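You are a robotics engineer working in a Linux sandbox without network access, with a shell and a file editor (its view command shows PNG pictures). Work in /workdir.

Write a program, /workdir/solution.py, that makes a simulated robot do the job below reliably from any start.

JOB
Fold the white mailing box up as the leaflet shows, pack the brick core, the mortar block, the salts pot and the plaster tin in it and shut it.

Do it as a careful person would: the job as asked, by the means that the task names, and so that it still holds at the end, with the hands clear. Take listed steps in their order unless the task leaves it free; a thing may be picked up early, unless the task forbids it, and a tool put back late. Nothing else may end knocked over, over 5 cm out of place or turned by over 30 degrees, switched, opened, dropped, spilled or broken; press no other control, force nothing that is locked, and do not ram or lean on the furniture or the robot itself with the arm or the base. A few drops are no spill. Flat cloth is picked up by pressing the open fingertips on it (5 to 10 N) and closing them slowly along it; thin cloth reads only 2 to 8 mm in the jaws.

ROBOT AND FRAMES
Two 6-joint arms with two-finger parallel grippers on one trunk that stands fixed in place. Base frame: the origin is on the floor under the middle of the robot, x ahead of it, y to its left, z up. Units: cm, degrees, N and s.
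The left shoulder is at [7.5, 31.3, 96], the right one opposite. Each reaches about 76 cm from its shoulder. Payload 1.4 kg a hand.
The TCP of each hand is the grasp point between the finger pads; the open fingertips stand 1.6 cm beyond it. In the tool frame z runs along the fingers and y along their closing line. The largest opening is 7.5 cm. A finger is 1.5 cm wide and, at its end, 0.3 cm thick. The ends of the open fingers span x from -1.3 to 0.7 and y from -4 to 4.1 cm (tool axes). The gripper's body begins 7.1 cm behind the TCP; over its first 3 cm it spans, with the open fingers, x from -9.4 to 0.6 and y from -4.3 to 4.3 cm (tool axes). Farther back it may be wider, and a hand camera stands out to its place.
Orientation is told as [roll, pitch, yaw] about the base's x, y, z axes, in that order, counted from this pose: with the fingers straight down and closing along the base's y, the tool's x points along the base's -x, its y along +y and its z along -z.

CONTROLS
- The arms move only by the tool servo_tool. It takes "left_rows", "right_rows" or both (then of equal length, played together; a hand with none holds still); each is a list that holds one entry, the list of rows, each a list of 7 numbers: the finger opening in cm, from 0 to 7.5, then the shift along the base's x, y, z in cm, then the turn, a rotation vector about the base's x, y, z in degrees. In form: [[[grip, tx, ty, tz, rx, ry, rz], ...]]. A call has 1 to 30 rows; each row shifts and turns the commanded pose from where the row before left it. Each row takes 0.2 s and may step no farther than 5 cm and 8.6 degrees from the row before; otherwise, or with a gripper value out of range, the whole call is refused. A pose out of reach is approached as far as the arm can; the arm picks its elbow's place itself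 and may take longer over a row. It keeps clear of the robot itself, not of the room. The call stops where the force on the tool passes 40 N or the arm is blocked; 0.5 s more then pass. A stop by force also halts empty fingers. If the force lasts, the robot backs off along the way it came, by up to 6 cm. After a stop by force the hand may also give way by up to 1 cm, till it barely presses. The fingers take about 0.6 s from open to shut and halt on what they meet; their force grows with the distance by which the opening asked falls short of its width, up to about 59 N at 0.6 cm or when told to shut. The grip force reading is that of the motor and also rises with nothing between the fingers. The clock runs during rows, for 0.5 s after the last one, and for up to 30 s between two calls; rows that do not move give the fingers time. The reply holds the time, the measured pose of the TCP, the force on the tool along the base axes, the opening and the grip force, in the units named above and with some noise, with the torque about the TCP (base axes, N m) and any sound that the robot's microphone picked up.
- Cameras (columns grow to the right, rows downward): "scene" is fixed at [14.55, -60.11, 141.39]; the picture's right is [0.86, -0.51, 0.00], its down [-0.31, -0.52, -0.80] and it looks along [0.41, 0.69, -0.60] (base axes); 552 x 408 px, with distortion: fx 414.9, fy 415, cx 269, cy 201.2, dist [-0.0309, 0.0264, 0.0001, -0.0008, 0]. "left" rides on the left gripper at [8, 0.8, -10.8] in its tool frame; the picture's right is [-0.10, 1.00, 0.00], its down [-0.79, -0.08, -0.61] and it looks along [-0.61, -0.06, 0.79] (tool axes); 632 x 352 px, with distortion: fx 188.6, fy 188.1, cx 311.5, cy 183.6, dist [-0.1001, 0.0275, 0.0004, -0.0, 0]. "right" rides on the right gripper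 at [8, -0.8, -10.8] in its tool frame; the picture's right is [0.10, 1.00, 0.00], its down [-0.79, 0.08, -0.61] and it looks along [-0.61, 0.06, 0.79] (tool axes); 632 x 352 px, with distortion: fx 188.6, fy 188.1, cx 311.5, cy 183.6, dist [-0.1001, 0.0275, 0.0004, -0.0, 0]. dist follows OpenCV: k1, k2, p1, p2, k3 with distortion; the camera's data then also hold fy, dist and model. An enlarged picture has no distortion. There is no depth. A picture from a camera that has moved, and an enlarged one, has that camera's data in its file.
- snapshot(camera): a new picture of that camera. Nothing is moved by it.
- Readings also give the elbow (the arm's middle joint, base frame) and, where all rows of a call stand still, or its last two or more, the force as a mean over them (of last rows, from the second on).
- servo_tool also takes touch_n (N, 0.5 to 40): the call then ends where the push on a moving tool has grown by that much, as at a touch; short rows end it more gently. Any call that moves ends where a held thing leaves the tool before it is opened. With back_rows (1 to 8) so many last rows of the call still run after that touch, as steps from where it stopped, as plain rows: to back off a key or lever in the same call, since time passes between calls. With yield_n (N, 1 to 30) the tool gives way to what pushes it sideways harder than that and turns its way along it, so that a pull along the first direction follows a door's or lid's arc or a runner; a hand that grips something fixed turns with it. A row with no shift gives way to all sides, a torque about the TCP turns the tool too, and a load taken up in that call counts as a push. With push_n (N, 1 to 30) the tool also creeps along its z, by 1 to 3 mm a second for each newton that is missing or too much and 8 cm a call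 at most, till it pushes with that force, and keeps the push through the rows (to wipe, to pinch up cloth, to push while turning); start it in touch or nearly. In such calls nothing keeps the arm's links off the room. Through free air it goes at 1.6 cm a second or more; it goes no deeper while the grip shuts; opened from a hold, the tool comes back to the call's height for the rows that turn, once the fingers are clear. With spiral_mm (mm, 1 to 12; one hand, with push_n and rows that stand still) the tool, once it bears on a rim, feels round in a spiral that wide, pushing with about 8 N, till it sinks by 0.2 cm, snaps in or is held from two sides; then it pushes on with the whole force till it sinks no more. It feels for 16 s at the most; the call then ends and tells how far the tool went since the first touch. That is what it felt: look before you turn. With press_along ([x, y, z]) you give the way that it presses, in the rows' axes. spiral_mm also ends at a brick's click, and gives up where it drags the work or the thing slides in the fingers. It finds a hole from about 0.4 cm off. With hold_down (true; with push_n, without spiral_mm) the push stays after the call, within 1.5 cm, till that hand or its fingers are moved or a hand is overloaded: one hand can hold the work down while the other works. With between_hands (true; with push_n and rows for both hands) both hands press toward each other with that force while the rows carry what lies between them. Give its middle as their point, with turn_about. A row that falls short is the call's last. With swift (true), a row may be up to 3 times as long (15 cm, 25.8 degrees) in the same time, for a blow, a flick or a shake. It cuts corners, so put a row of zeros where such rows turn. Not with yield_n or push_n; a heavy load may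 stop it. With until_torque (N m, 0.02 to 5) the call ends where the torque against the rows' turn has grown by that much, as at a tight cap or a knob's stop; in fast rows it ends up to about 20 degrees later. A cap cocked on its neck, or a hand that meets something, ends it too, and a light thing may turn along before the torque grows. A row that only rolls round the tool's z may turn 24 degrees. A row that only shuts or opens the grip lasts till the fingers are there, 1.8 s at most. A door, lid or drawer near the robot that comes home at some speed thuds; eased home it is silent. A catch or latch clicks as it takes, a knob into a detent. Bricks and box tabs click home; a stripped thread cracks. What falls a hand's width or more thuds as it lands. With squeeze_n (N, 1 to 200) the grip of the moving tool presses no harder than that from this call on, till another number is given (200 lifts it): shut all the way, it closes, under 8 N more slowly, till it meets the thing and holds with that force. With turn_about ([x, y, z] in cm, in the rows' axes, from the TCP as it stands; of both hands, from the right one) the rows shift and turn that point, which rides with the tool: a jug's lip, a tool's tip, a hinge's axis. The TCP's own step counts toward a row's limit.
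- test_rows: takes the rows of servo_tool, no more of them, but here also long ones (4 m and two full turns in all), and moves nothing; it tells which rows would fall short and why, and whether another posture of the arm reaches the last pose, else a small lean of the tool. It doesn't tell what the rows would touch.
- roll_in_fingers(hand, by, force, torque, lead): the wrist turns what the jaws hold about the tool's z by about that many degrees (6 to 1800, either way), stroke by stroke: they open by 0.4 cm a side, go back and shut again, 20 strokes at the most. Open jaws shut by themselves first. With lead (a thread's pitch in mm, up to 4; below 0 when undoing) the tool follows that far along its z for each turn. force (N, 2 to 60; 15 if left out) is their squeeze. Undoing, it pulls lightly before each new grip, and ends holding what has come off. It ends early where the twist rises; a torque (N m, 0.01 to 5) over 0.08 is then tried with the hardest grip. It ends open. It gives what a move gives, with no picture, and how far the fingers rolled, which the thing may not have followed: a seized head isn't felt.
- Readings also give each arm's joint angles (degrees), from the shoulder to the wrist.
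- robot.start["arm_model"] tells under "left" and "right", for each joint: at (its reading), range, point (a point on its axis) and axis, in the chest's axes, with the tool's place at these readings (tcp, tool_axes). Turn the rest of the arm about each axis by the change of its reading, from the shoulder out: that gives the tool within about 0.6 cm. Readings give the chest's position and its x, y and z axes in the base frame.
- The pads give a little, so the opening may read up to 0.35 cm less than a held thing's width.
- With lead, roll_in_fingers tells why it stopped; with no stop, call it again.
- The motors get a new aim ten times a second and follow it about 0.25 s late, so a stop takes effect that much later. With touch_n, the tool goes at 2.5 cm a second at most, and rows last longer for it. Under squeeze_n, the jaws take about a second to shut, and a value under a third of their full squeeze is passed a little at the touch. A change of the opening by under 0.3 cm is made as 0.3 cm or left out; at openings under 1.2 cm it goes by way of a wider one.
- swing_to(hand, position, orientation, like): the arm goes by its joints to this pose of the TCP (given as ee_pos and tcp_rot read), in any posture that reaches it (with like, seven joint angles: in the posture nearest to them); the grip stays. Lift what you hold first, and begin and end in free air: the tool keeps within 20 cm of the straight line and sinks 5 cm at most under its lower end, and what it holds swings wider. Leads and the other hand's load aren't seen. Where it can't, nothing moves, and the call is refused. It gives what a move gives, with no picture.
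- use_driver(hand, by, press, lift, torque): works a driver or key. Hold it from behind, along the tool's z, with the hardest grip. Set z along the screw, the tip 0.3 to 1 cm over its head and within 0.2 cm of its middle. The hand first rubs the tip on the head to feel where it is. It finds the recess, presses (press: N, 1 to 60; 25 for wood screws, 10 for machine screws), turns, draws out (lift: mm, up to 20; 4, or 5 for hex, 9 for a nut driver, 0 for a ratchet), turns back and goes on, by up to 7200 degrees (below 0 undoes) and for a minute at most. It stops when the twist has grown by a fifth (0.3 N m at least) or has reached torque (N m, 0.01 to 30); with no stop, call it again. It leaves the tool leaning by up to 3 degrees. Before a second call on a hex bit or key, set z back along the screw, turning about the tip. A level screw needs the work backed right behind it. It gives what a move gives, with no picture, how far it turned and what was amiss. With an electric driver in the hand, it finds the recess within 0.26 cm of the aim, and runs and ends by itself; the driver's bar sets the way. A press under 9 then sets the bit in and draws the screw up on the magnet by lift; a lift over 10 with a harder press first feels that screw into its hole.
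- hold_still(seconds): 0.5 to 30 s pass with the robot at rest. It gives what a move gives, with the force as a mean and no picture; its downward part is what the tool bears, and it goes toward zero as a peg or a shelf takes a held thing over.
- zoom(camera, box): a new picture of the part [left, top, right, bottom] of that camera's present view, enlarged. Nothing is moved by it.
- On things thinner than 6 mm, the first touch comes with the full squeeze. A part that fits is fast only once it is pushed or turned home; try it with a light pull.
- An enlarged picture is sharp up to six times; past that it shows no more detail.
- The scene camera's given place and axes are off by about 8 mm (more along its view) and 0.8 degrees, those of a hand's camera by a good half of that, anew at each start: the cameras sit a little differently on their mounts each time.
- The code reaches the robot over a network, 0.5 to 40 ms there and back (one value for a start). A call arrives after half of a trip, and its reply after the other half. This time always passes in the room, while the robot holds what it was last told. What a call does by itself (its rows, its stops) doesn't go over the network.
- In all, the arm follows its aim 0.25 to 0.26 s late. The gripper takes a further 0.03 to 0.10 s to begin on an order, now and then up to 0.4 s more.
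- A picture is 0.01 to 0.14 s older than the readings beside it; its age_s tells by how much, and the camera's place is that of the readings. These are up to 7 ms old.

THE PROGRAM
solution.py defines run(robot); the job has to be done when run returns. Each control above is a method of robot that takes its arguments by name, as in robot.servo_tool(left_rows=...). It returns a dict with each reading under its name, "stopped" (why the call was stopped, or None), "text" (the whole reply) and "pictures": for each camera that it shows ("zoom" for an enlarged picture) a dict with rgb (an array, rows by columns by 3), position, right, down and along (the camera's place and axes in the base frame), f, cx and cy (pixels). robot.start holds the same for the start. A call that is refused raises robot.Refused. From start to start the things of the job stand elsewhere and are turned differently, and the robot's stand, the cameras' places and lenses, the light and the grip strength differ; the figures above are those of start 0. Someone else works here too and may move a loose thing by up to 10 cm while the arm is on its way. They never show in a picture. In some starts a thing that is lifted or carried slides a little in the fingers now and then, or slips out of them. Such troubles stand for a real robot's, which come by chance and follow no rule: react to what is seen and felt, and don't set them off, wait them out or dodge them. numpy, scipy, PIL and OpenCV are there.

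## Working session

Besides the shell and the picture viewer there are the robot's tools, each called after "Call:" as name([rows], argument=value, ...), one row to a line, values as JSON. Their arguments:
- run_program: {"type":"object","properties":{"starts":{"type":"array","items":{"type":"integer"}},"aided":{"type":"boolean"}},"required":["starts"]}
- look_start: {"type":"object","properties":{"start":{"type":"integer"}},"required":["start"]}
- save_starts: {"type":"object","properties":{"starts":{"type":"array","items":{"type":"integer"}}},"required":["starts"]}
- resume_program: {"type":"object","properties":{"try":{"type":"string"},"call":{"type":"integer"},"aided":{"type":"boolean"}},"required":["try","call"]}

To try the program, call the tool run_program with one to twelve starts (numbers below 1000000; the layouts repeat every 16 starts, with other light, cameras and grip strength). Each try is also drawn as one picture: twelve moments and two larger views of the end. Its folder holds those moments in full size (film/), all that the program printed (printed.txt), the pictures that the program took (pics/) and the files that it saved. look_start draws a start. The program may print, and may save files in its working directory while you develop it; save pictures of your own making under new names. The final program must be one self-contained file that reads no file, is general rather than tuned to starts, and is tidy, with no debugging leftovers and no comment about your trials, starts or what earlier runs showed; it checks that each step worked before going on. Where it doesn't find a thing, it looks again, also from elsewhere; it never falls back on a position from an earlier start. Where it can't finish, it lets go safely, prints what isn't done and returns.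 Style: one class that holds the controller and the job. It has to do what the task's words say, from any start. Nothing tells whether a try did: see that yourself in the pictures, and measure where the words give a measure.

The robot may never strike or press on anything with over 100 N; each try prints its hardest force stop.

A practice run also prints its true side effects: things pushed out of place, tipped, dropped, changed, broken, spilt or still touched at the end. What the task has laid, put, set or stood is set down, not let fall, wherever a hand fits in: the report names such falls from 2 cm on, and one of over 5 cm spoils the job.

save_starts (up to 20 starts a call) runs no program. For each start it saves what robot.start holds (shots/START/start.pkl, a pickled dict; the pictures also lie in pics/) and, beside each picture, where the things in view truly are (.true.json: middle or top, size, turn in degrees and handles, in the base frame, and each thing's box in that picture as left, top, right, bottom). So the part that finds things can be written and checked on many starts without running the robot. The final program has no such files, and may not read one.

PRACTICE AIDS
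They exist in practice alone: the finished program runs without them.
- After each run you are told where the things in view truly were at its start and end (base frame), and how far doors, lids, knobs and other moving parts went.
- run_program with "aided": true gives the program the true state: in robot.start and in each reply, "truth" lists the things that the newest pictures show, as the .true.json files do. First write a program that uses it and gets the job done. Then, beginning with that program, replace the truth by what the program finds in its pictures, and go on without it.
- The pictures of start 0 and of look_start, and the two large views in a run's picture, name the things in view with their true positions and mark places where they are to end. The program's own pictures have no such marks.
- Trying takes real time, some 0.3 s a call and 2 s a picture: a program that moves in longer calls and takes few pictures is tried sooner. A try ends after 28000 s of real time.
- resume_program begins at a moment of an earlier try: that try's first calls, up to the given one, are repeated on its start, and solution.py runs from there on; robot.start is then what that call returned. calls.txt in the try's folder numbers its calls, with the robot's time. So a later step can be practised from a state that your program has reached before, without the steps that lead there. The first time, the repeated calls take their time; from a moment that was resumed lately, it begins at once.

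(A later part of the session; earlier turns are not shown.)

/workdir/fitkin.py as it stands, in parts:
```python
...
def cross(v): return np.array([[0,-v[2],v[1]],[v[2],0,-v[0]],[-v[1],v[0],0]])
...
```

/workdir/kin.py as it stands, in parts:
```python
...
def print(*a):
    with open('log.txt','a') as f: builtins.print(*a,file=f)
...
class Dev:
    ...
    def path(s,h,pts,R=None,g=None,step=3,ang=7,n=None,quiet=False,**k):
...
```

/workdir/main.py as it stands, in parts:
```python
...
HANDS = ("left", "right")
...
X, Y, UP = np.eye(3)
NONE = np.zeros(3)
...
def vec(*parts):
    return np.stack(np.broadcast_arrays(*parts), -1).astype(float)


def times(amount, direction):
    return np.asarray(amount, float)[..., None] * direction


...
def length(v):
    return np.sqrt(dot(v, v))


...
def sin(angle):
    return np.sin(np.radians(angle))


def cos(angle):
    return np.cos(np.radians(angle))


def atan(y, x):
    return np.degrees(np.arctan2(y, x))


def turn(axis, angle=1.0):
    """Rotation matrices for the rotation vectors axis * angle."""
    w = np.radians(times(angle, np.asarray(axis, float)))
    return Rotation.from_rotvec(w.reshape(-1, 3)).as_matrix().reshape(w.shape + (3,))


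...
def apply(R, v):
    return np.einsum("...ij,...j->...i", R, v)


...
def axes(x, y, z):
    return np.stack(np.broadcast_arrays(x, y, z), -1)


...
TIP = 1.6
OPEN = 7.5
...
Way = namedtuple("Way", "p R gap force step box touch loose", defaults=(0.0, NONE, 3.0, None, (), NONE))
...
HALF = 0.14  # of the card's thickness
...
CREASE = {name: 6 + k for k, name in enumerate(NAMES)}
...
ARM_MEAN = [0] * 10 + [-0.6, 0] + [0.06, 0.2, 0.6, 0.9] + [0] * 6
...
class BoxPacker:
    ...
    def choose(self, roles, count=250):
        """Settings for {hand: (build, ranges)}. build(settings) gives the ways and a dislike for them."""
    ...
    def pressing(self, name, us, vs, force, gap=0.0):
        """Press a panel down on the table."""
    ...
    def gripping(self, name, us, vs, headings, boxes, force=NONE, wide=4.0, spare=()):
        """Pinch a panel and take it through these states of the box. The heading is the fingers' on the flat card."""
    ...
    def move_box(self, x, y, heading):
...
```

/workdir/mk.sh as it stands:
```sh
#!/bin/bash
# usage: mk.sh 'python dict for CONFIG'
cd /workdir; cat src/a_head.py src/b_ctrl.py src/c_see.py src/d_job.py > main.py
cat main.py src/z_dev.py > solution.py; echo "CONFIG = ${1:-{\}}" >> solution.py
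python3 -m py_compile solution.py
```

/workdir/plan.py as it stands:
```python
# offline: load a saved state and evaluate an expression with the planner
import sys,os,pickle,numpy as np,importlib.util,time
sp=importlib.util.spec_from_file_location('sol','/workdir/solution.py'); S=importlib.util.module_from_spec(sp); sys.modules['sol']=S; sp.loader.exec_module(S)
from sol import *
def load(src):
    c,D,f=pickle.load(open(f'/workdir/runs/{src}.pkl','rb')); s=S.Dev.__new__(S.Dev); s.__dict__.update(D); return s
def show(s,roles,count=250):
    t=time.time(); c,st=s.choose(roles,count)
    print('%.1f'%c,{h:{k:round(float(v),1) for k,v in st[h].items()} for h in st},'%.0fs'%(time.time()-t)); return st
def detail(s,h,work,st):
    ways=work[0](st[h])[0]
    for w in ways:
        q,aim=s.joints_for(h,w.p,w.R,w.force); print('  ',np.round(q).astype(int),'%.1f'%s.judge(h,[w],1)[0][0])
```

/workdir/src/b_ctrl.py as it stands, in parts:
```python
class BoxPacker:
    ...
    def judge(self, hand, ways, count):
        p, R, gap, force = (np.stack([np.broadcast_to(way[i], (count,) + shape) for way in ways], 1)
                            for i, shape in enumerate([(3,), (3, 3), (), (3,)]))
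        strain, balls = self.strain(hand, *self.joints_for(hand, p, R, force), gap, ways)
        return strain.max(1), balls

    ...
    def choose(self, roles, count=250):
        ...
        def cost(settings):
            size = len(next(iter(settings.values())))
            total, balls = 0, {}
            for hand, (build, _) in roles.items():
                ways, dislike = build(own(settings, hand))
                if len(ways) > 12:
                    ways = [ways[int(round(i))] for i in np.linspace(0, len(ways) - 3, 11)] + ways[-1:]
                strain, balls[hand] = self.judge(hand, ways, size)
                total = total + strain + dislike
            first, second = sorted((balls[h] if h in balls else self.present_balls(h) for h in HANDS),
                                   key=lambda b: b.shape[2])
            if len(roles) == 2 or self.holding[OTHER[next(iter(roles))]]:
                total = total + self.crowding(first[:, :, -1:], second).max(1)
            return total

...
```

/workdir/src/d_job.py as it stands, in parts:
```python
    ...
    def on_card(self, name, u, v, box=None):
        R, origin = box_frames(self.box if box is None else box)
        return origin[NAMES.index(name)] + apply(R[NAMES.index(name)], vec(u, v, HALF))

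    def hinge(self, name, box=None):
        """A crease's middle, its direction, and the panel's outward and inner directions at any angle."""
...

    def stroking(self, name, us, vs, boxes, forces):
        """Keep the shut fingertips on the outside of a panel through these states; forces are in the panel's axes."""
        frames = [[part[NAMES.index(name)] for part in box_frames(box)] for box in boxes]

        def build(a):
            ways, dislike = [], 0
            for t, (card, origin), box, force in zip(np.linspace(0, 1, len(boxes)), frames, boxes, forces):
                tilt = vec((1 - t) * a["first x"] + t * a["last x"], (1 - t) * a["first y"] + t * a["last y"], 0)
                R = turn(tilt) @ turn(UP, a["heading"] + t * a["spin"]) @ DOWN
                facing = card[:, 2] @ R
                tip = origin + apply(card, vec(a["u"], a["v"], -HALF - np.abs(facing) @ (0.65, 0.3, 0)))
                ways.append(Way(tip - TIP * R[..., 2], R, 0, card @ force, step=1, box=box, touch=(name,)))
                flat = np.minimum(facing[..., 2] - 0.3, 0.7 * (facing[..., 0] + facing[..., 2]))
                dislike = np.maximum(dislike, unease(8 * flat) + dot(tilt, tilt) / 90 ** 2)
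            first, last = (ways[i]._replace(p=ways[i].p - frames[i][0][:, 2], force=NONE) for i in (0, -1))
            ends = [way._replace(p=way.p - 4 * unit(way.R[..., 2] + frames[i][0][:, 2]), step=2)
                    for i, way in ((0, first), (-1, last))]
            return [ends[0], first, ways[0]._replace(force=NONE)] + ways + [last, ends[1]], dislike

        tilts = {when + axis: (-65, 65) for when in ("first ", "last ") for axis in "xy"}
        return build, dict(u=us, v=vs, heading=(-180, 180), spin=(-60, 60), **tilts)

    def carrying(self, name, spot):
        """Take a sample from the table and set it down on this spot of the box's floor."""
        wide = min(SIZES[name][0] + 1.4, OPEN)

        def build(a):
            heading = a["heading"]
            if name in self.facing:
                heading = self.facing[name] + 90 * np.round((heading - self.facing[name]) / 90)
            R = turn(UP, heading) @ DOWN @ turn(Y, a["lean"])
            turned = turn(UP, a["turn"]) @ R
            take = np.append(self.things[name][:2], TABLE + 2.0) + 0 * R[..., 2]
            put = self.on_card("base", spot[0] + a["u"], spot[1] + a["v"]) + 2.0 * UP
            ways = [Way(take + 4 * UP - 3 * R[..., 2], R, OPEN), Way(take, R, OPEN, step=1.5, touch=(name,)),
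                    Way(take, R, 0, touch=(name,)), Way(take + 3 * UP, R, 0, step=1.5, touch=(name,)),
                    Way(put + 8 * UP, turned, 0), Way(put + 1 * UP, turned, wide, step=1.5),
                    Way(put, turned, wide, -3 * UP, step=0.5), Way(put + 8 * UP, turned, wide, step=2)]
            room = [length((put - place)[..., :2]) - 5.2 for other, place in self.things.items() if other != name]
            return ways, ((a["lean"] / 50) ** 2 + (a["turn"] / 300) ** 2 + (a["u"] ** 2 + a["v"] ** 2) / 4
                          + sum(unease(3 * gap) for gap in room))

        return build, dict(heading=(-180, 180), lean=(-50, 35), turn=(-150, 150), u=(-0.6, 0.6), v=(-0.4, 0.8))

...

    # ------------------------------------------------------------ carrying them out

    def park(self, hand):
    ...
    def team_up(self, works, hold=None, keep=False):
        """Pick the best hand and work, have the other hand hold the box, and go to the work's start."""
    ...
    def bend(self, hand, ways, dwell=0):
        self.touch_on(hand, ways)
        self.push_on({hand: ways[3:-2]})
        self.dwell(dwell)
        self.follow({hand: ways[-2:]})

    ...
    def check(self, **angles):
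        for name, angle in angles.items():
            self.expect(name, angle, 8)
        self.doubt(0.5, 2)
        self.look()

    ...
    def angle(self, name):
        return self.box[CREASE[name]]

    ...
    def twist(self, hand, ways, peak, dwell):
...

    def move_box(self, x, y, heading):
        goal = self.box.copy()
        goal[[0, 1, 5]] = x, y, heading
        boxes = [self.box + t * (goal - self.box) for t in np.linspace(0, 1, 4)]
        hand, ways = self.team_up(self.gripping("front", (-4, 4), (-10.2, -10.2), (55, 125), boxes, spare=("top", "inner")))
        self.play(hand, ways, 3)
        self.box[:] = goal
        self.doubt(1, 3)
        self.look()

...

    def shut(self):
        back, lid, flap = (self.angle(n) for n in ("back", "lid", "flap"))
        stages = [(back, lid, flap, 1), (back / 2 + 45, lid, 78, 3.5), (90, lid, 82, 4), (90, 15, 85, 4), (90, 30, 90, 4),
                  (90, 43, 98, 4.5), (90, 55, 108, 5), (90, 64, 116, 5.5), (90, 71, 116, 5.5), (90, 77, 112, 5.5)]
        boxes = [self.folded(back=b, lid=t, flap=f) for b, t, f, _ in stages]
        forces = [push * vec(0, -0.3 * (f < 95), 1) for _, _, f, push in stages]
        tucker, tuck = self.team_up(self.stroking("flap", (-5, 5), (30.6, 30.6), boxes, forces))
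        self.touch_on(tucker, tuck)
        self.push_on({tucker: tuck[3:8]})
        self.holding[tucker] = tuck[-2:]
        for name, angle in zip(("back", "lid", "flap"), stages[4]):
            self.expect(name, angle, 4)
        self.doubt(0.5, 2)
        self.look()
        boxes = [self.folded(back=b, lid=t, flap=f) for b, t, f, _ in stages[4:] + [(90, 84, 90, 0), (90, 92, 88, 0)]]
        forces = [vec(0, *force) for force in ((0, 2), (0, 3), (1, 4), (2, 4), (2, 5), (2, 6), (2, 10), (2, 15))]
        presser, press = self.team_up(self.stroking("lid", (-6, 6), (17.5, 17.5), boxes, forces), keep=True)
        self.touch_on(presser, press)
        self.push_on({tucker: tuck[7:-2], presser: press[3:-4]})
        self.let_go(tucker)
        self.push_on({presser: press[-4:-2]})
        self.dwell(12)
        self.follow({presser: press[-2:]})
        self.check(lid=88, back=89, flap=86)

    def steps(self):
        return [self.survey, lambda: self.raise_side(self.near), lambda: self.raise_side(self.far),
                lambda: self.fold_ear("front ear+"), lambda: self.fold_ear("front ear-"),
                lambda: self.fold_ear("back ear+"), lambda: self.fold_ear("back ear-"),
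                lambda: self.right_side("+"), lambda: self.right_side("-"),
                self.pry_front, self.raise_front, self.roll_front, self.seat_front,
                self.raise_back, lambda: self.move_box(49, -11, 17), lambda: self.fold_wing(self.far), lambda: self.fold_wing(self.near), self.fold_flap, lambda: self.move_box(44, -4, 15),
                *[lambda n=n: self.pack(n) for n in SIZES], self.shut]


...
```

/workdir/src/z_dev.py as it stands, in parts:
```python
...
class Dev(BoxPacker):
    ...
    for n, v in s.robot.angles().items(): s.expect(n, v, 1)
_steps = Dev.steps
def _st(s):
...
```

```bash
cd /workdir && python3 - <<'E'
s=open('src/d_job.py').read()
s=s.replace("""    # ------------------------------------------------------------ carrying them out
""","""    def closing(self):
        \"\"\"Sweep the lid over with one finger, tuck the flap in with the other and press the lid home.\"\"\"
        def build(a):
            along, out, inner = self.hinge("back")[1:]
            first, flap = self.angle("back"), self.angle("flap")
            stages = [(t, flap, np.interp(t, (first, 55, 80, 110), (4, 2.8, 3.2, 4.5)),
                       np.interp(t, (first, 100), (0, 1)) * a["lean"] + 90 - a["lean"], OPEN)
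                      for t in (*np.linspace(first, 90, 8), 100, 110, 120, 130, 140)]
            stages += [(150, flap, 4.5, 90, OPEN)]
            for t, folded in ((151, flap), (151, 80), (152, 98), (153, 115), (159, 115), (165, 115)):
                chord = vec(4.5 + 3.6 * cos(folded) + HALF * sin(folded), 3.6 * sin(folded) - HALF * (1 + cos(folded)))
                stages += [(t, folded, 4.5, t - 90 + atan(chord[1], chord[0]), length(chord))]
            stages += [(166, 100, 4.5, 108, 5.2), (168, 98, 4.5, 90, 6.5), (174, 94, 4.5, 80, 6.5), (182, 90, 4.5, 78, 6.5)]
            ways = []
            for t, folded, depth, aim, gap in stages:
                box = self.folded(back=min(t, 90), lid=max(t - 90, 0), flap=folded)
                facing = axes(np.cross(inner(aim), -out(aim)), inner(aim), -out(aim)) @ turn(Y, a["slant"])
                touching = np.maximum(t, aim)
                tip = self.on_card("lid", a["place"], 27.46, box) - HALF * (inner(t) + inner(touching))
                tip = tip - times(depth - 0.65 * np.abs(sin(a["slant"])), out(touching))
                ways.append(Way(tip + apply(facing, (0, gap / 2, -TIP)), facing @ turn(UP, 180 * (a["flip"] > 0)), gap,
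                                np.interp(t, (90, 100, 168, 182), (1.2, 2, 3, 8)) * inner(t), step=1, box=box,
                                touch=("lid", "flap", "top", "inner", "front")))
            clear = ways[0]._replace(p=ways[0].p + 1.2 * out(0), force=NONE, step=2)
            ways = [clear._replace(p=clear.p - 6 * clear.R[..., 2]), clear, ways[0]._replace(force=NONE)] + ways
            ways.append(ways[-1]._replace(p=ways[-1].p + 1.5 * UP, force=NONE, step=0.5))
            ways.append(ways[-1]._replace(p=ways[-1].p + 6 * UP, step=2))
            return ways, (a["slant"] / 30) ** 2 + ((a["lean"] - 35) / 30) ** 2 + (a["place"] / 5) ** 2

        return build, dict(place=(-4, 4), slant=(-25, 25), flip=(-1, 1), lean=(20, 45))

    # ------------------------------------------------------------ carrying them out
""")
a=s.index("    def shut(self):"); b=s.index("    def steps(self):")
s=s[:a]+'''    def shut(self):
        hand, ways = self.team_up(self.closing())
        self.bend(hand, ways, dwell=12)
        self.check(lid=88, back=89, flap=86)

'''+s[b:]
a=s.index("    def stroking("); b=s.index("    def carrying(")
open('old_stroking.txt','w').write(s[a:b])
s=s[:a]+s[b:]
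open('src/d_job.py','w').write(s)
E
./mk.sh "{'resume':'050_start12/state23','until':24,'cheat':True,'verbose':True}"
cat > /tmp/w.py <<'E'
import sys; sys.path.insert(0,'/workdir')
from plan import *
s=load('050_start12/state23')
w=s.closing(); st=show(s,{'left':w}); detail(s,'left',w,st)
for w_ in w[0](st['left'])[0]: print(np.round(turn(UP,-s.box[5])@(w_.p+TIP*w_.R[:,2]-s.box[:3]),1),round(float(w_.gap),1),end=' | ')
E
python3 /tmp/w.py; sed -n 1,60p sec.py
```

```text
41.6 {'left': {'place': -0.4, 'slant': 25.0, 'flip': -0.5, 'lean': 35.0}} 1s
   [-24 -16 168 -15  -7 127] 18.5
   [-26  12 164 -39  -6 124] 23.8
   [-29  13 162 -38  -4 123] 21.7
   [-29  13 162 -38  -4 123] 22.1
   [-33   3 156 -19   1 121] 19.2
   [-37   0 147  -4   6 120] 19.1
   [-41   1 137   9  10 118] 11.2
   [-45   5 126  20  14 115] 3.5
   [-49  12 114  29  17 113] 2.8
   [-52  21 101  39  20 111] 2.6
   [-54  30  88  47  22 109] 1.8
   [-55  38  76  55  24 108] 1.4
   [-56  42  71  56  24 107] 0.9
   [-57  46  65  58  24 107] 1.0
   [-57  50  60  60  24 106] 1.8
   [-58  55  55  61  24 106] 0.5
   [-58  59  51  61  24 105] 0.3
   [-58  54  60  53  23 105] 0.2
   [-58  62  45  67  26 105] 0.3
   [-59  79  12  91  28 105] 16.7
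   [-59  80   6 102  30 104] 25.0
   [-60  82   0 113  31 103] 40.9
   [-60  85  -6 123  33 102] 63.1
   [-60  82   5 101  30 104] 23.5
   [-58  62  50  58  24 105] 0.2
   [-58  53  70  38  21 105] 0.3
   [-58  53  74  32  20 105] 0.5
   [-58  51  73  34  21 105] 0.1
   [-57  47  67  45  21 105] 0.1
[-3.  25.3 10.6] 7.5 | [-0.4 22.2  6.2] 7.5 | [-0.4 21.   6.2] 7.5 | [-0.4 21.   6.2] 7.5 | [-0.4 19.8  9.1] 7.5 | [-0.4 18.1 11.8] 7.5 | [-0.4 15.9 14.2] 7.5 | [-0.4 13.2 15.8] 7.5 | [-0.4 10.2 16.8] 7.5 | [-0.4  7.  17.2] 7.5 | [-0.4  4.1 16.7] 7.5 | [-0.4  2.2 15.9] 7.5 | [-0.4  0.6 15. ] 7.5 | [-0.4 -1.  14.3] 7.5 | [-0.4 -2.4 13.3] 7.5 | [-0.4 -3.7 12.1] 7.5 | [-0.4 -4.7 10.7] 7.5 | [-0.4 -4.5 10.7] 7.0 | [-0.4 -4.2 10.3] 6.3 | [-0.4 -3.8  9.8] 5.4 | [-0.4 -3.3  9.5] 4.4 | [-0.4 -3.7  8.3] 4.4 | [-0.4 -3.9  7.1] 4.4 | [-0.4 -4.5  7.3] 5.2 | [-0.4 -5.4  7.7] 6.5 | [-0.4 -5.5  7.3] 6.5 | [-0.4 -5.6  6. ] 6.5 | [-0.4 -5.6  7.5] 6.5 | [-0.4 -5.6 13.5] 6.5 | """sec.py run view(u|v|z) a0 a1 b0 b1 calls... : wireframe sections from rec.pkl -> /tmp/sec.png"""
import sys,pickle,numpy as np,cv2
import main as M
run,view=sys.argv[1:3]; a0,a1,b0,b1=map(float,sys.argv[3:7]); calls=[]
for c in sys.argv[7:]:
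    if '-' in c: x,y,*st=map(int,c.split('-')); calls+=list(range(x,y+1,*st))
    else: calls.append(int(c))
recs={}
with open(f'runs/{run}/rec.pkl','rb') as f:
    try:
        while 1: r=pickle.load(f); recs[r['call']]=r
    except EOFError: pass
calls=[c for c in calls if c in recs]
cols=min(len(calls),4 if len(calls)!=6 else 3); S=min(1200/cols/(a1-a0),30)
def finger(gap,j):
    prof=[(1.6,-.65,.3),(0,-2.1,.5),(-2,-3.9,1),(-4,-6.2,1.8),(-6,-9.6,2.5)]
    rings=[np.array([(.65,j*gap/2,z),(h,j*gap/2,z),(h,j*(gap/2+t),z),(.65,j*(gap/2+t),z)]) for z,h,t in prof]
    return [np.vstack([r,r[:1]]) for r in rings[:1]+rings[-1:]]+[np.array([r[i] for r in rings]) for i in range(4)]
tiles=[]
for c in calls:
    r=recs[c]; box=r['box']; R0=M.turn(M.UP,box[5]); o=box[:3]
    im=np.full((int((b1-b0)*S),int((a1-a0)*S),3),255,np.uint8)
    def px(P):
        L=(np.asarray(P)-o)@R0; A,B={'u':(L[...,1],L[...,2]),'v':(L[...,0],L[...,2]),'z':(L[...,1],L[...,0])}[view]
        return np.int32(np.stack([(A-a0)*S,(b1-B)*S],-1)*16)
    for g in range(-40,40):
        col=(205,)*3 if g%5==0 else (238,)*3
        cv2.line(im,(int((g-a0)*S),0),(int((g-a0)*S),2000),col); cv2.line(im,(0,int((b1-g)*S)),(2000,int((b1-g)*S)),col)
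    F=M.box_frames(box)
    for k in M.CARD:
        n=M.NAMES[k]; P=np.array([(*p,0) for p in M.PANELS[n].outline])@F[0][k].T+F[1][k]
        col=(0,150,0) if 'ear' in n else (190,120,0) if 'wing' in n else (150,150,150) if 'side' in n else (0,0,0)
        cv2.polylines(im,[px(P)],True,col,1,cv2.LINE_AA,4)
    for h,(p,R,gap,Fo,wp,wR,wg) in r['hands'].items():
        for j in(1,-1):
            for L in finger(gap,j): cv2.polylines(im,[px(L@R.T+p)],False,(0,0,220) if h=='right' else (220,0,0),1,cv2.LINE_AA,4)
            cv2.circle(im,tuple(map(int,px(wp+wR@(0,j*wg/2,1.6)))),40,(200,0,200),-1,cv2.LINE_AA,4)
        t=p+1.6*R[:,2]; cv2.line(im,tuple(map(int,px(t))),tuple(map(int,px(t+Fo*.25))),(0,160,255),2,cv2.LINE_AA,4)
    cv2.putText(im,str(c),(3,14),0,.5,(0,0,0)); im[:,-1]=0; im[-1]=0
    tiles.append(im)
while len(tiles)%cols: tiles.append(tiles[0]*0+255)
cv2.imwrite('/tmp/sec.png',np.vstack([np.hstack(tiles[i:i+cols]) for i in range(0,len(tiles),cols)]))
```

```bash
cd /workdir && python3 - <<'E'
s=open('src/d_job.py').read()
s=s.replace("(4, 2.8, 3.2, 4.5))","(4, 2.8, 3.4, 5))").replace("stages += [(150, flap, 4.5, 90, OPEN)]","stages += [(150, flap, 5, 86, OPEN)]").replace("(159, 115), (165, 115)):","(158, 115), (163, 115)):")
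s=s.replace("vec(4.5 + 3.6 * cos(folded) + HALF * sin(folded), 3.6 * sin(folded)","vec(5 + 3.4 * cos(folded) + HALF * sin(folded), 3.4 * sin(folded)").replace("[(t, folded, 4.5, t - 90","[(t, folded, 5, t - 90")
s=s.replace("[(166, 100, 4.5, 108, 5.2), (168, 98, 4.5, 90, 6.5), (174, 94, 4.5, 80, 6.5), (182, 90, 4.5, 78, 6.5)]","[(165, 100, 5, 100, 5.6), (168, 98, 5, 87, 6.5), (174, 94, 5, 80, 6.5), (182, 90, 5, 78, 6.5)]")
open('src/d_job.py','w').write(s)
E
./mk.sh "{'resume':'050_start12/state23','until':24,'cheat':True,'verbose':True}"
cat > /tmp/w.py <<'E'
import sys; sys.path.insert(0,'/workdir')
from plan import *
s=load('050_start12/state23'); s.things={}
for x,y in ((44,-4),(44,0),(44,5),(48,0),(48,5),(40,0),(40,-10),(40,-16)):
  out=[]
  for yaw in (-15,0,15,30):
    s.box[[0,1,5]]=x,y,yaw
    out+=[min((s.choose({h:s.closing()},60)[0],h[0]) for h in HANDS)]
  print(x,y,' '.join('%5.1f%s'%o for o in out),flush=True)
s.box[[0,1,5]]=44,2,15
w=s.closing(); st=show(s,{'left':w}); detail(s,'left',w,st)
E
python3 /tmp/w.py
```

```text
44 -4   1.7l   2.9l  19.9l   6.0r
44 0   1.3l   1.6l  17.5l  26.4l
44 5   1.2l   1.1l   1.5l   7.6l
48 0   1.6l   2.4l  22.7l  24.7r
48 5   1.4l   1.4l   2.3l   6.6l
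40 0   1.1l   1.3l   2.5l  15.7l
40 -10   2.7l  25.4l   6.2r   4.3r
40 -16  32.4l  21.8r   4.2r   2.8r
2.3 {'left': {'place': -1.9, 'slant': 22.6, 'flip': 0.8, 'lean': 39.0}} 1s
   [ 16  -6 150   8 -35 -19] 0.2
   [  7   9 150 -12 -31 -28] 1.0
   [  5   9 150 -14 -29 -31] 1.6
   [  5   9 150 -14 -30 -31] 1.6
   [ -1   2 145  -2 -23 -33] 1.0
   [ -8  -2 139   9 -15 -36] 0.5
   [-14  -2 131  18  -8 -40] 0.2
   [-21   1 122  26  -1 -44] 0.1
   [-28   7 112  33   6 -48] 0.1
   [-33  14 101  40  11 -52] 0.2
   [-38  23  91  47  15 -55] 0.3
   [-41  30  81  54  19 -57] 0.3
   [-42  33  78  54  19 -58] 0.3
   [-43  37  74  55  19 -59] 0.4
   [-44  40  71  55  20 -60] 0.1
   [-45  43  68  55  20 -61] 0.0
   [-44  42  73  48  18 -61] 0.0
   [-44  40  77  44  16 -61] 0.0
   [-45  45  68  53  20 -61] 0.0
   [-46  52  57  64  23 -62] 0.0
   [-47  58  46  73  26 -62] 0.1
   [-48  71  25  86  28 -63] 1.0
   [-49  79   9 100  31 -65] 21.8
   [-47  59  48  68  25 -63] 0.0
   [-45  46  73  45  18 -62] 0.0
   [-44  41  84  33  15 -61] 0.0
   [-43  41  88  28  13 -62] 0.1
   [-43  39  86  30  13 -61] 0.0
   [-43  35  79  42  13 -61] 0.0
```

```bash
cd /workdir && python3 - <<'E'
s=open('src/z_dev.py').read()
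s=s.replace("_steps = Dev.steps","""def mv(s): s.things = {}; s.move_box(41, 3, 8); s.things = {}
def sh(s): s.things = {}; s.shut()
_steps = Dev.steps""")
open('src/z_dev.py','w').write(s)
E
./mk.sh "{'resume':'050_start12/state23','until':25,'cheat':True,'verbose':True,'swap':{23:'mv',24:'sh'}}"
```

```text
(no output)
```

Call:
resume_program(try="050_start12", call=624, aided=true)

```text
start 12: the program ran to its end; ended at 1035 s after 47 calls; force stops 0; side effects: lab box lid is still touched; lab box flap is still touched; picture: runs/052_start12/film.png
truly, at the start (base frame, cm): white mailing box middle [44.7, -0.7, 74.1], turned 23.0 degrees; brick core middle [41.2, 47.7, 75.4], turned -167.0 degrees; white mailing box inside top [44.7, -0.5, 74.3], turned 23.0 degrees; mortar block middle [61.8, 45.7, 75.4], turned 29.0 degrees; salts pot middle [58.8, -26.2, 75.5], turned 160.0 degrees; plaster tin middle [33.2, -27.1, 75.3], turned -158.0 degrees; white mailing box left side middle [32.8, -5.7, 74.1], turned to 0.0 degrees (shut 90.0, open 0.0); white mailing box left front ear middle [36.8, -15.1, 74.1], turned to -0.0 degrees (shut 90.0, open 0.0); white mailing box left back ear middle [28.9, 3.8, 74.1], turned to 0.0 degrees (shut 90.0, open 0.0); white mailing box front wall middle [48.8, -10.3, 74.1], turned to -0.0 degrees (shut 90.0, open 0.0); white mailing box wall top middle [50.0, -13.1, 74.1], turned to -0.0 degrees (shut 90.0, open 0.0); white mailing box left lid wing middle [25.9, 13.8, 74.1], turned to 0.0 degrees (shut 90.0, open 0.0); white mailing box lid middle [36.9, 18.1, 74.1], turned to 0.0 degrees (shut 90.0, open 0.0); white mailing box inner wall middle [51.1, -15.9, 74.1], turned to -0.0 degrees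 (shut 90.0, open 0.0); white mailing box lid flap middle [33.2, 26.8, 74.1], turned to 0.0 degrees (shut 90.0, open 0.0); white mailing box back wall middle [40.7, 9.0, 74.1], turned to -0.0 degrees (shut 90.0, open 0.0)
truly, at the end (base frame, cm): white mailing box middle [42.2, -6.7, 74.1], turned 10.0 degrees; brick core middle [43.4, -2.3, 75.7], turned 171.0 degrees; white mailing box inside top [42.1, -6.6, 74.3], turned 10.0 degrees; mortar block middle [39.8, -8.5, 75.7], turned 23.0 degrees; salts pot middle [47.6, -7.4, 75.8], turned 157.0 degrees; plaster tin middle [35.3, -4.6, 75.6], turned -157.0 degrees; white mailing box lid flap middle [41.2, -1.6, 94.0], turned to 79.5 degrees (shut 90.0, open 0.0); white mailing box lid middle [40.7, 1.3, 86.7], turned to 17.6 degrees (shut 90.0, open 0.0); white mailing box left lid wing middle [31.5, -2.5, 86.8], turned to 89.6 degrees (shut 90.0, open 0.0); white mailing box right lid wing middle [50.7, 0.9, 86.8], turned to 88.6 degrees (shut 90.0, open 0.0); white mailing box back wall middle [40.7, 1.4, 76.9], turned to 77.7 degrees (shut 90.0, open 0.0); white mailing box left back ear middle [33.7, -0.8, 76.9], turned to 88.9 degrees (shut 90.0, open 0.0); white mailing box right back ear middle [48.0, 1.7, 76.9], turned to 90.5 degrees (shut 90.0, open 0.0); white mailing box wall top middle [43.5, -14.0, 79.7], turned to 88.0 degrees (shut 90.0, open 0.0); white mailing box left side middle [32.2, -8.5, 76.9], turned to 89.9 degrees (shut 90.0, open 0.0); white mailing box inner wall middle [43.4, -13.6, 77.0], turned to 91.2 degrees (shut 90.0, open 0.0)
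truly, parts that move: white mailing box left side turns from 90 (shut) to 0 (open) degrees: 0 at the start, 0 to 89.9 on the way, 89.9 at the end; white mailing box left front ear turns from 90 (shut) to 0 (open) degrees: -0 at the start, -0 to -0 on the way, -0 at the end; white mailing box left back ear turns from 90 (shut) to 0 (open) degrees: 0 at the start, 0 to 90.1 on the way, 88.9 at the end; white mailing box front wall turns from 90 (shut) to 0 (open) degrees: -0 at the start, -0 to 89.6 on the way, 89.5 at the end; white mailing box wall top turns from 90 (shut) to 0 (open) degrees: -0 at the start, -0 to 89.1 on the way, 88 at the end; white mailing box left lid wing turns from 90 (shut) to 0 (open) degrees: 0 at the start, 0 to 89.7 on the way, 89.6 at the end; white mailing box lid turns from 90 (shut) to 0 (open) degrees: 0 at the start, -0.9 to 35.6 on the way, 17.6 at the end; white mailing box inner wall turns from 90 (shut) to 0 (open) degrees: -0 at the start, -0 to 91.5 on the way, 91.2 at the end
```

```bash
cd /workdir && cat runs/052_start12/log.txt
```

```text
== 23 <lambda> call 624
  plan right 0.1 {right:{u:-0.6 v:-10.2 heading:85.5 flip:0.8}}
 c629 r z2.6 -0.2 -0.1 -0.1 F 0.1 0.1 0.4 g 3.94 | back=21 front=90 inner=90 be-=85 fe-=90 w-=90 s-=90 flap=62 be+=90 fe+=90 w+=89 s+=89 top=89 at=43.9,-6.1,17/0
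 c631 r z2.6 0.1 -0.0 -0.1 F -0.3 0.1 0.7 | inner=92 at=44.0,-5.9,15/0
 c632 r z2.9 -0.2 -0.3 0.2 F 0.0 0.8 0.3 | at=40.6,1.7,8/1
 c633 r | at=40.6,1.7,8/0
== 24 <lambda> call 636
  plan left 1.2 {left:{place:-0.6 slant:11.6 flip:0.1 lean:38.9}}
 c647 l z6.2 0.4 0.1 -0.3 F -1.8 1.1 1.3 g 7.45 | 
 c648 l z6.4 0.4 -0.1 -0.2 F -2.5 2.2 3.4 g 7.45 | flap=64
 c649 l z9.3 0.3 -0.3 -0.2 F -2.4 2.1 2.8 g 7.45 | back=30 flap=62 at=40.6,1.7,7/0
 c650 l z12.0 0.1 -0.1 -0.1 F -1.8 0.9 1.7 g 7.45 | back=38 lid=2
 c651 l z14.3 0.0 -0.3 -0.1 F -1.7 1.7 3.2 g 7.45 | back=47 be-=87 lid=4
 c652 l z15.7 0.1 -0.2 -0.3 F -2.0 2.0 5.4 g 7.45 | back=56
 c653 l z16.6 0.1 -0.1 -0.2 F -2.0 1.4 5.5 g 7.45 | back=64 lid=7
 c654 l z17.0 0.1 0.1 -0.1 F -1.8 0.6 5.2 g 7.45 | back=73 be-=89 at=40.6,1.7,8/0
 c655 l z16.5 0.1 0.1 -0.1 F -2.0 0.5 5.7 g 7.45 | back=83
 c656 l z15.5 0.1 -0.3 -0.0 F -2.3 0.2 6.1 g 7.45 | back=90 lid=9
 c657 l z14.7 0.1 -0.1 0.1 F -2.0 -0.4 4.0 g 7.48 | lid=17
 c658 l z13.8 0.1 0.1 -0.1 F -2.1 -0.4 3.9 g 7.48 | lid=26
 c659 l z13.2 0.0 0.5 0.2 F -1.6 -1.7 1.2 g 7.51 | lid=33
 c660 l z12.8 0.1 1.3 1.0 F -1.2 -3.9 -3.6 g 7.51 | lid=35 flap=60
 c661 l z12.7 0.1 1.2 1.0 F -1.0 -5.3 -7.3 g 7.51 | 
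 c662 l z12.6 0.1 1.2 1.0 F -0.8 -6.3 -10.0 g 7.51 | at=40.6,1.6,8/0
 c663 l z12.9 0.1 2.2 2.5 F -0.1 -9.2 -17.9 g 7.53 | at=40.6,1.6,7/0
 c664 l z12.8 0.1 2.2 2.4 F 0.0 -9.6 -19.7 g 7.53 | 
 c665 l z12.8 0.1 2.2 2.5 F 0.2 -9.5 -20.0 g 7.53 | 
 c666 held -0.2 2.2 2.4 
   ## stopped in row 11 (left hand): the held thing left the tool; the commanded pose is now the measured one
   ## stopped stopped in row 11 (left hand): the held thing left the tool; the commanded pose is now the measured one
 c668 l z14.4 0.2 0.9 0.8 F -0.1 -1.7 -2.5 g 6.4 | back=78 lid=18 flap=80 at=42.2,-6.7,10/0
 c668 rest 
 c671 look 347/1260 40.9 1.8 9.3  | OFF lid=89(18) flap=86(80)
== end call 671 back=78 front=90 inner=91 be-=89 fe-=90 w-=90 s-=90 lid=18 flap=80 be+=90 fe+=90 w+=89 s+=89 top=88 at=42.2,-6.7,10/0
```

```bash
cd /workdir && ls runs/052_start12 runs/052_start12/film runs/052_start12/pics | head -60; tail -40 runs/052_start12/calls.txt | cut -c1-110
```

```text
runs/052_start12:
calls.txt
film
film.png
log.txt
pics
printed.txt
rec.pkl
solution.py
state24.pkl
state25.pkl

runs/052_start12/film:
00_972s.png
01_972s.png
02_976s.png
03_976s.png
04_986s.png
05_986s.png
06_993s.png
07_993s.png
08_1035s.png
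09_1035s.png
10_1035s.png
11_1035s.png

runs/052_start12/pics:
687_right.json
687_right.png
689_scene.json
689_scene.png
690_left.json
690_left.png
691_right.json
691_right.png
697_scene.json
697_scene.png
698_left.json
698_left.png
699_right.json
699_right.png
702_scene.json
702_scene.png
703_left.json
703_left.png
704_right.json
704_right.png
732_scene.json
732_scene.png
733_left.json
733_left.png
734_right.json
734_right.png
632 982.5 s servo_tool
633 985.7 s servo_tool
634 985.7 s snapshot
635 985.7 s snapshot
636 985.7 s snapshot
637 991.0 s servo_tool
638 993.2 s servo_tool
639 993.2 s snapshot
640 993.2 s snapshot
641 993.2 s snapshot
642 995.0 s servo_tool
643 995.9 s servo_tool
644 996.8 s servo_tool
645 997.7 s servo_tool
646 998.7 s servo_tool
647 999.6 s servo_tool
648 1000.3 s servo_tool
649 1001.6 s servo_tool
650 1003.0 s servo_tool
651 1004.3 s servo_tool
652 1005.6 s servo_tool
653 1007.0 s servo_tool
654 1008.3 s servo_tool
655 1009.6 s servo_tool
656 1010.7 s servo_tool
657 1011.6 s servo_tool
658 1012.6 s servo_tool
659 1013.5 s servo_tool
660 1014.4 s servo_tool
661 1015.4 s servo_tool
662 1016.1 s servo_tool
663 1017.0 s servo_tool
664 1017.7 s servo_tool
665 1018.5 s servo_tool
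666 1031.0 s hold_still
667 1034.2 s servo_tool
668 1034.9 s servo_tool
669 1034.9 s snapshot
670 1034.9 s snapshot
671 1034.9 s snapshot
```

View /workdir/runs/052_start12/film.png

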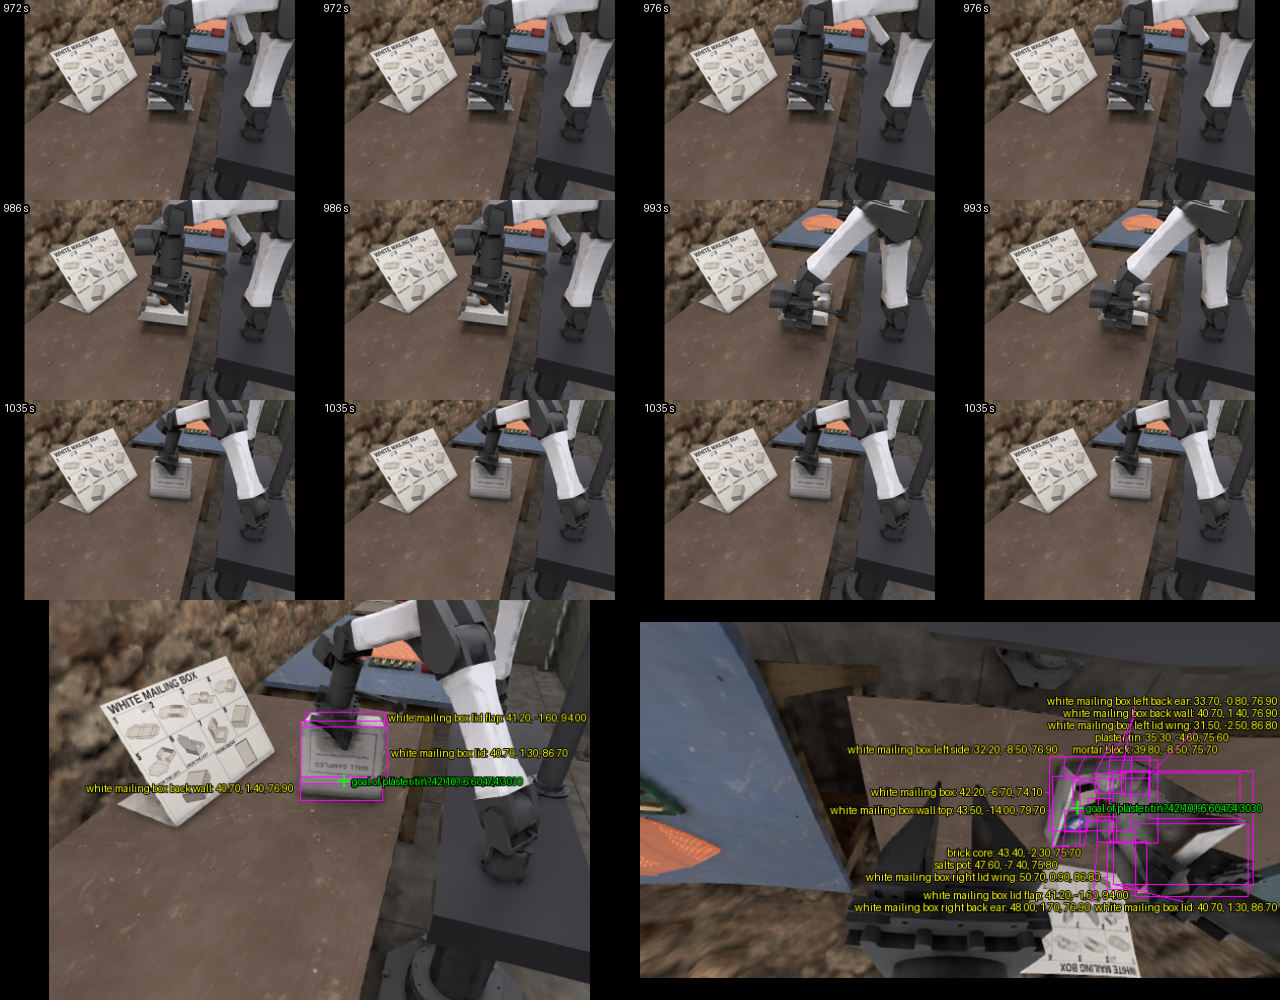

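```bash
cd /workdir && python3 - <<'E'
s=open('src/d_job.py').read()
s=s.replace("def closing(self):","def closing(self, deep=3.1, low=3.5):")
s=s.replace("(4, 2.8, 3.4, 5))","(4, 2.8, 2.8, deep))").replace("stages += [(150, flap, 5, 86, OPEN)]","stages += [(150, flap, deep, 90, OPEN)]")
s=s.replace("vec(5 + 3.4 * cos(folded) + HALF * sin(folded), 3.4 * sin(folded)","vec(deep + low * cos(folded) + HALF * sin(folded), low * sin(folded)").replace("[(t, folded, 5, t - 90 + atan(chord[1], chord[0]), length(chord))]","[(t, folded, deep, t - 90 + atan(chord[1], chord[0]), length(chord) + 0.3)]")
s=s.replace("[(165, 100, 5, 100, 5.6), (168, 98, 5, 87, 6.5), (174, 94, 5, 80, 6.5), (182, 90, 5, 78, 6.5)]","[(165, 100, deep, 108, 4.4), (168, 98, deep, 87, 5), (174, 94, deep, 80, 5), (182, 90, deep, 78, 5)]")
s=s.replace("low * sin(folded) - HALF * (1 + cos(folded)))","low * sin(folded) + HALF * (1 - cos(folded)))")
s=s.replace("length(chord) + 0.3)]","length(chord))]")
open('src/d_job.py','w').write(s)
E
./mk.sh "{'resume':'052_start12/state24','until':25,'cheat':True,'verbose':True,'swap':{23:'mv',24:'sh'}}"
cat > /tmp/w.py <<'E'
import sys; sys.path.insert(0,'/workdir')
from plan import *
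s=load('052_start12/state24'); s.things={}
w=s.closing(); st=show(s,{'left':w}); detail(s,'left',w,st)
E
python3 /tmp/w.py | tail -14
```

```text
   [-52  33  82  49  22 -60] 0.0
   [-52  37  80  48  22 -61] 0.0
   [-53  39  77  53  24 -61] 0.0
   [-54  48  63  67  29 -62] 0.0
   [-56  63  40  86  34 -64] 0.9
   [-57  79   8 113  38 -67] 40.5
   [-58  82   3 121  40 -69] 57.7
   [-59  85  -2 129  41 -71] 78.6
   [-56  56  55  71  31 -63] 0.1
   [-52  37  89  38  20 -61] 0.0
   [-50  33  98  26  16 -61] 0.1
   [-50  34 102  20  15 -61] 0.3
   [-50  32 100  23  15 -61] 0.0
   [-50  27  93  35  15 -61] 0.0
```

```bash
cd /workdir && cat > /tmp/w.py <<'E'
import sys; sys.path.insert(0,'/workdir')
from plan import *
s=load('050_start12/state17'); s.things={}; s.leaflet=72
s.state[:44]=ARM_MEAN*2
for h in HANDS: s.holding[h]=False
def flapping(self, back, first, angle=148, b0=31):
    shares = np.linspace(0, 1, 7)
    backs, flaps = np.interp(shares,(0,1),(b0,back)), np.interp(shares,(0,1),(first,angle))
    boxes = [self.folded(back=b, flap=t) for b, t in [*zip(backs, flaps), (back, 110), (30, 88)]]
    return self.gripping("flap", (-6, 6), (30, 30.5), (-150, -30), boxes)
for first,b0 in ((0,31),(62,22)):
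 print('first',first)
 for x,y in ((44,-4),(50,-12),(40,-14),(40,3),(50,3)):
  out=[]
  for yaw in (-30,-15,0,15,30,45):
    s.box[[0,1,5]]=x,y,yaw
    out+=[min((s.choose({h:flapping(s,b,first,b0=b0)},60)[0],h[0],b) for h in HANDS for b in (8,22))]
  print(x,y,' '.join('%5.1f%s%-2d'%o for o in out),flush=True)
E
python3 /tmp/w.py
```

```text
first 0
44 -4   2.1l22   1.0l8    1.1l8    3.4l8   18.2r8   15.2r8 
50 -12   2.6l22   1.5l8    2.1l8    6.5l8    6.4r22  12.1r22
40 -14   1.3l22   1.4l8    2.7l8   21.2l8   18.2r8   13.8r8 
40 3   3.5l8    1.3l8    1.0l8    1.1l8    3.0l8   15.3l8 
50 3   4.9l22   1.7l22   0.9l8    1.4l8    6.0l8   18.0r22
first 62
44 -4   0.8l22   0.8l8    1.1l8    3.3l8    1.9r22   1.8r8 
50 -12   1.2l22   1.2l8    2.0l8    1.3r22   0.8r22   0.8r8 
40 -14   0.9l8    1.3l8    1.6r8    0.8r22   0.7r22   0.9r8 
40 3   0.7l8    0.8l22   0.9l8    1.2l8    3.1l8    9.0r22
50 3   1.1l22   0.8l8    0.9l8    1.4l8    3.4r8    1.8r22
```

```bash
cd /workdir && python3 - <<'E'
s=open('/tmp/w.py').read()
s=s[:s.index("for first,b0")]+'''
for x,y in ((44,-4),(49,-10),(42,2),(48,2)):
  out=[]
  for yaw in (-15,0,8,15):
    s.box[[0,1,5]]=x,y,yaw
    hold=s.pressing("base", (-6, 6), (-4.5, -1), 12, 6)
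    out+=[min((s.choose({'left':flapping(s,b,0),'right':hold},120)[0],'l',b) for b in (8,20))]
  print(x,y,' '.join('%5.1f%s%-2d'%o for o in out),flush=True)
s.box[[0,1,5]]=44,-2,3
w=flapping(s,12,0); st=show(s,{'left':w,'right':s.pressing("base", (-6, 6), (-4.5, -1), 12, 6)}); detail(s,'left',w,st)
'''
open('/tmp/w.py','w').write(s)
E
python3 /tmp/w.py
```

```text
44 -4   3.2l8    4.9l8    5.6l8    9.6l8 
49 -10   3.2l8    3.9l8    5.6l8    7.9l8 
42 2   2.8l20   4.1l8    4.7l8    5.9l8 
48 2   2.7l8    3.3l8    4.2l8    6.4l8 
4.8 {'left': {'u': -1.0, 'v': 30.0, 'heading': -52.7, 'flip': -0.8}, 'right': {'u': 5.6, 'v': -1.0, 'heading': 10.0, 'lean': -18.1, 'tip': 0.0}} 2s
   [ 30  10 142  -1 -63 -12] 0.1
   [ 19  19 143 -27 -56 -30] 0.0
   [ 19  19 143 -27 -56 -30] 0.1
   [ 10   7 141 -10 -34 -19] 0.1
   [ -2   3 138  -1 -10 -15] 0.1
   [-16   7 134   4  15 -13] 0.1
   [-27  18 127   9  38 -13] 0.1
   [-35  33 117  18  57 -15] 0.1
   [-40  53 101  37  74 -25] 2.6
   [-29  24 127   5  42 -12] 0.1
   [-30  15 120  21  40 -15] 0.1
   [-30  15 120  21  40 -15] 0.0
   [-38   8 116  38  42 -25] 0.0
```

```bash
cd /workdir && python3 - <<'E'
s=open('src/d_job.py').read()
s=s.replace("def closing(self, deep=3.1, low=3.5):","def closing(self, deep=4.5, low=3.2):")
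s=s.replace("for t, folded in ((151, flap), (151, 80), (152, 98), (153, 115), (158, 115), (163, 115)):","for t, folded in ((151, flap), (152, 98), (153, 110), (158, 110), (163, 110)):")
s=s.replace("[(165, 100, deep, 108, 4.4), (168, 98, deep, 87, 5), (174, 94, deep, 80, 5), (182, 90, deep, 78, 5)]","[(165, 100, deep, 102, 5.2), (168, 98, deep, 87, 6), (174, 94, deep, 80, 6), (182, 90, deep, 78, 6)]")
a=s.index("    def flapping("); b=s.index("    def move_box(")
s=s[:a]+'''    def clamping(self):
        """Hold the tray by its double wall."""
        build, ranges = self.gripping("front", (-6, 6), (-10.2, -10.2), (55, 125), [self.box] * 2, -8 * UP, spare=("top", "inner"))

        def hold(a):
            ways, dislike = build(a)
            return ways[:4], dislike

        return hold, ranges

    def flapping(self, back, angle=147):
        shares = np.linspace(0, 1, 7)
        backs, flaps = (np.interp(shares, (0, 1), (self.angle(n), last)) for n, last in (("back", back), ("flap", angle)))
        boxes = [self.folded(back=b, flap=t) for b, t in [*zip(backs, flaps), (back, 110), (40, 90), (30, 88)]]
        return self.gripping("flap", (-6, 6), (30, 30.4), (-145, -35), boxes)

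    def fold_flap(self):
        works = [self.flapping(back) for back in (10, 22)]
        self.twist(*self.team_up(works, self.clamping()), 8, 10)
        self.check(flap=86, back=25)

'''+s[b:]
s=s.replace("self.fold_flap, lambda: self.move_box(44, -4, 15),","lambda: self.move_box(45, -3, -3), self.fold_flap, lambda: self.move_box(41, 3, 5),")
open('src/d_job.py','w').write(s)
s=open('src/b_ctrl.py').read()
s=s.replace("""                if len(ways) > 12:
                    ways = [ways[int(round(i))] for i in np.linspace(0, len(ways) - 3, 11)] + ways[-1:]
""","""                if len(ways) > 16:
                    ways = [ways[int(round(i))] for i in np.linspace(0, len(ways) - 3, 15)] + ways[-1:]
""")
open('src/b_ctrl.py','w').write(s)
E
./mk.sh "{'resume':'050_start12/state17','until':25,'cheat':True,'verbose':True}"
cat > /tmp/w.py <<'E'
import sys; sys.path.insert(0,'/workdir')
from plan import *
s=load('050_start12/state17'); s.things={}
for h in HANDS: s.holding[h]=False
s.box[[0,1,5]]=45,-3,-3
for b in (10,22): w=s.flapping(b); st=show(s,{'left':w,'right':s.clamping()})
s.box[CREASE['flap']]=86; s.box[CREASE['back']]=23
for p in ((41,3,5),(41,7,5),(38,3,5),(43,8,10)):
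    s.box[[0,1,5]]=p
    w=s.closing(); st=show(s,{'left':w}); 
    print(max(s.judge('left',[x],1)[0][0] for x in w[0](st['left'])[0]))
E
python3 /tmp/w.py
```

```text
1.3 {'left': {'u': -3.2, 'v': 30.4, 'heading': -73.6, 'flip': -0.2}, 'right': {'u': 0.0, 'v': -10.2, 'heading': 81.3, 'flip': 0.3}} 2s
2.3 {'left': {'u': -2.8, 'v': 30.2, 'heading': -61.3, 'flip': -0.6}, 'right': {'u': 0.8, 'v': -10.2, 'heading': 78.3, 'flip': 0.9}} 2s
1.0 {'left': {'place': -0.7, 'slant': 21.2, 'flip': 0.3, 'lean': 36.0}} 1s
0.497402694592747
0.6 {'left': {'place': -0.4, 'slant': 12.8, 'flip': 0.2, 'lean': 35.3}} 1s
0.41446045407484944
0.8 {'left': {'place': 0.0, 'slant': 18.1, 'flip': 0.1, 'lean': 35.1}} 1s
0.4900682788663517
0.8 {'left': {'place': -0.6, 'slant': 17.0, 'flip': 0.6, 'lean': 34.6}} 2s
0.4445130375935486
```

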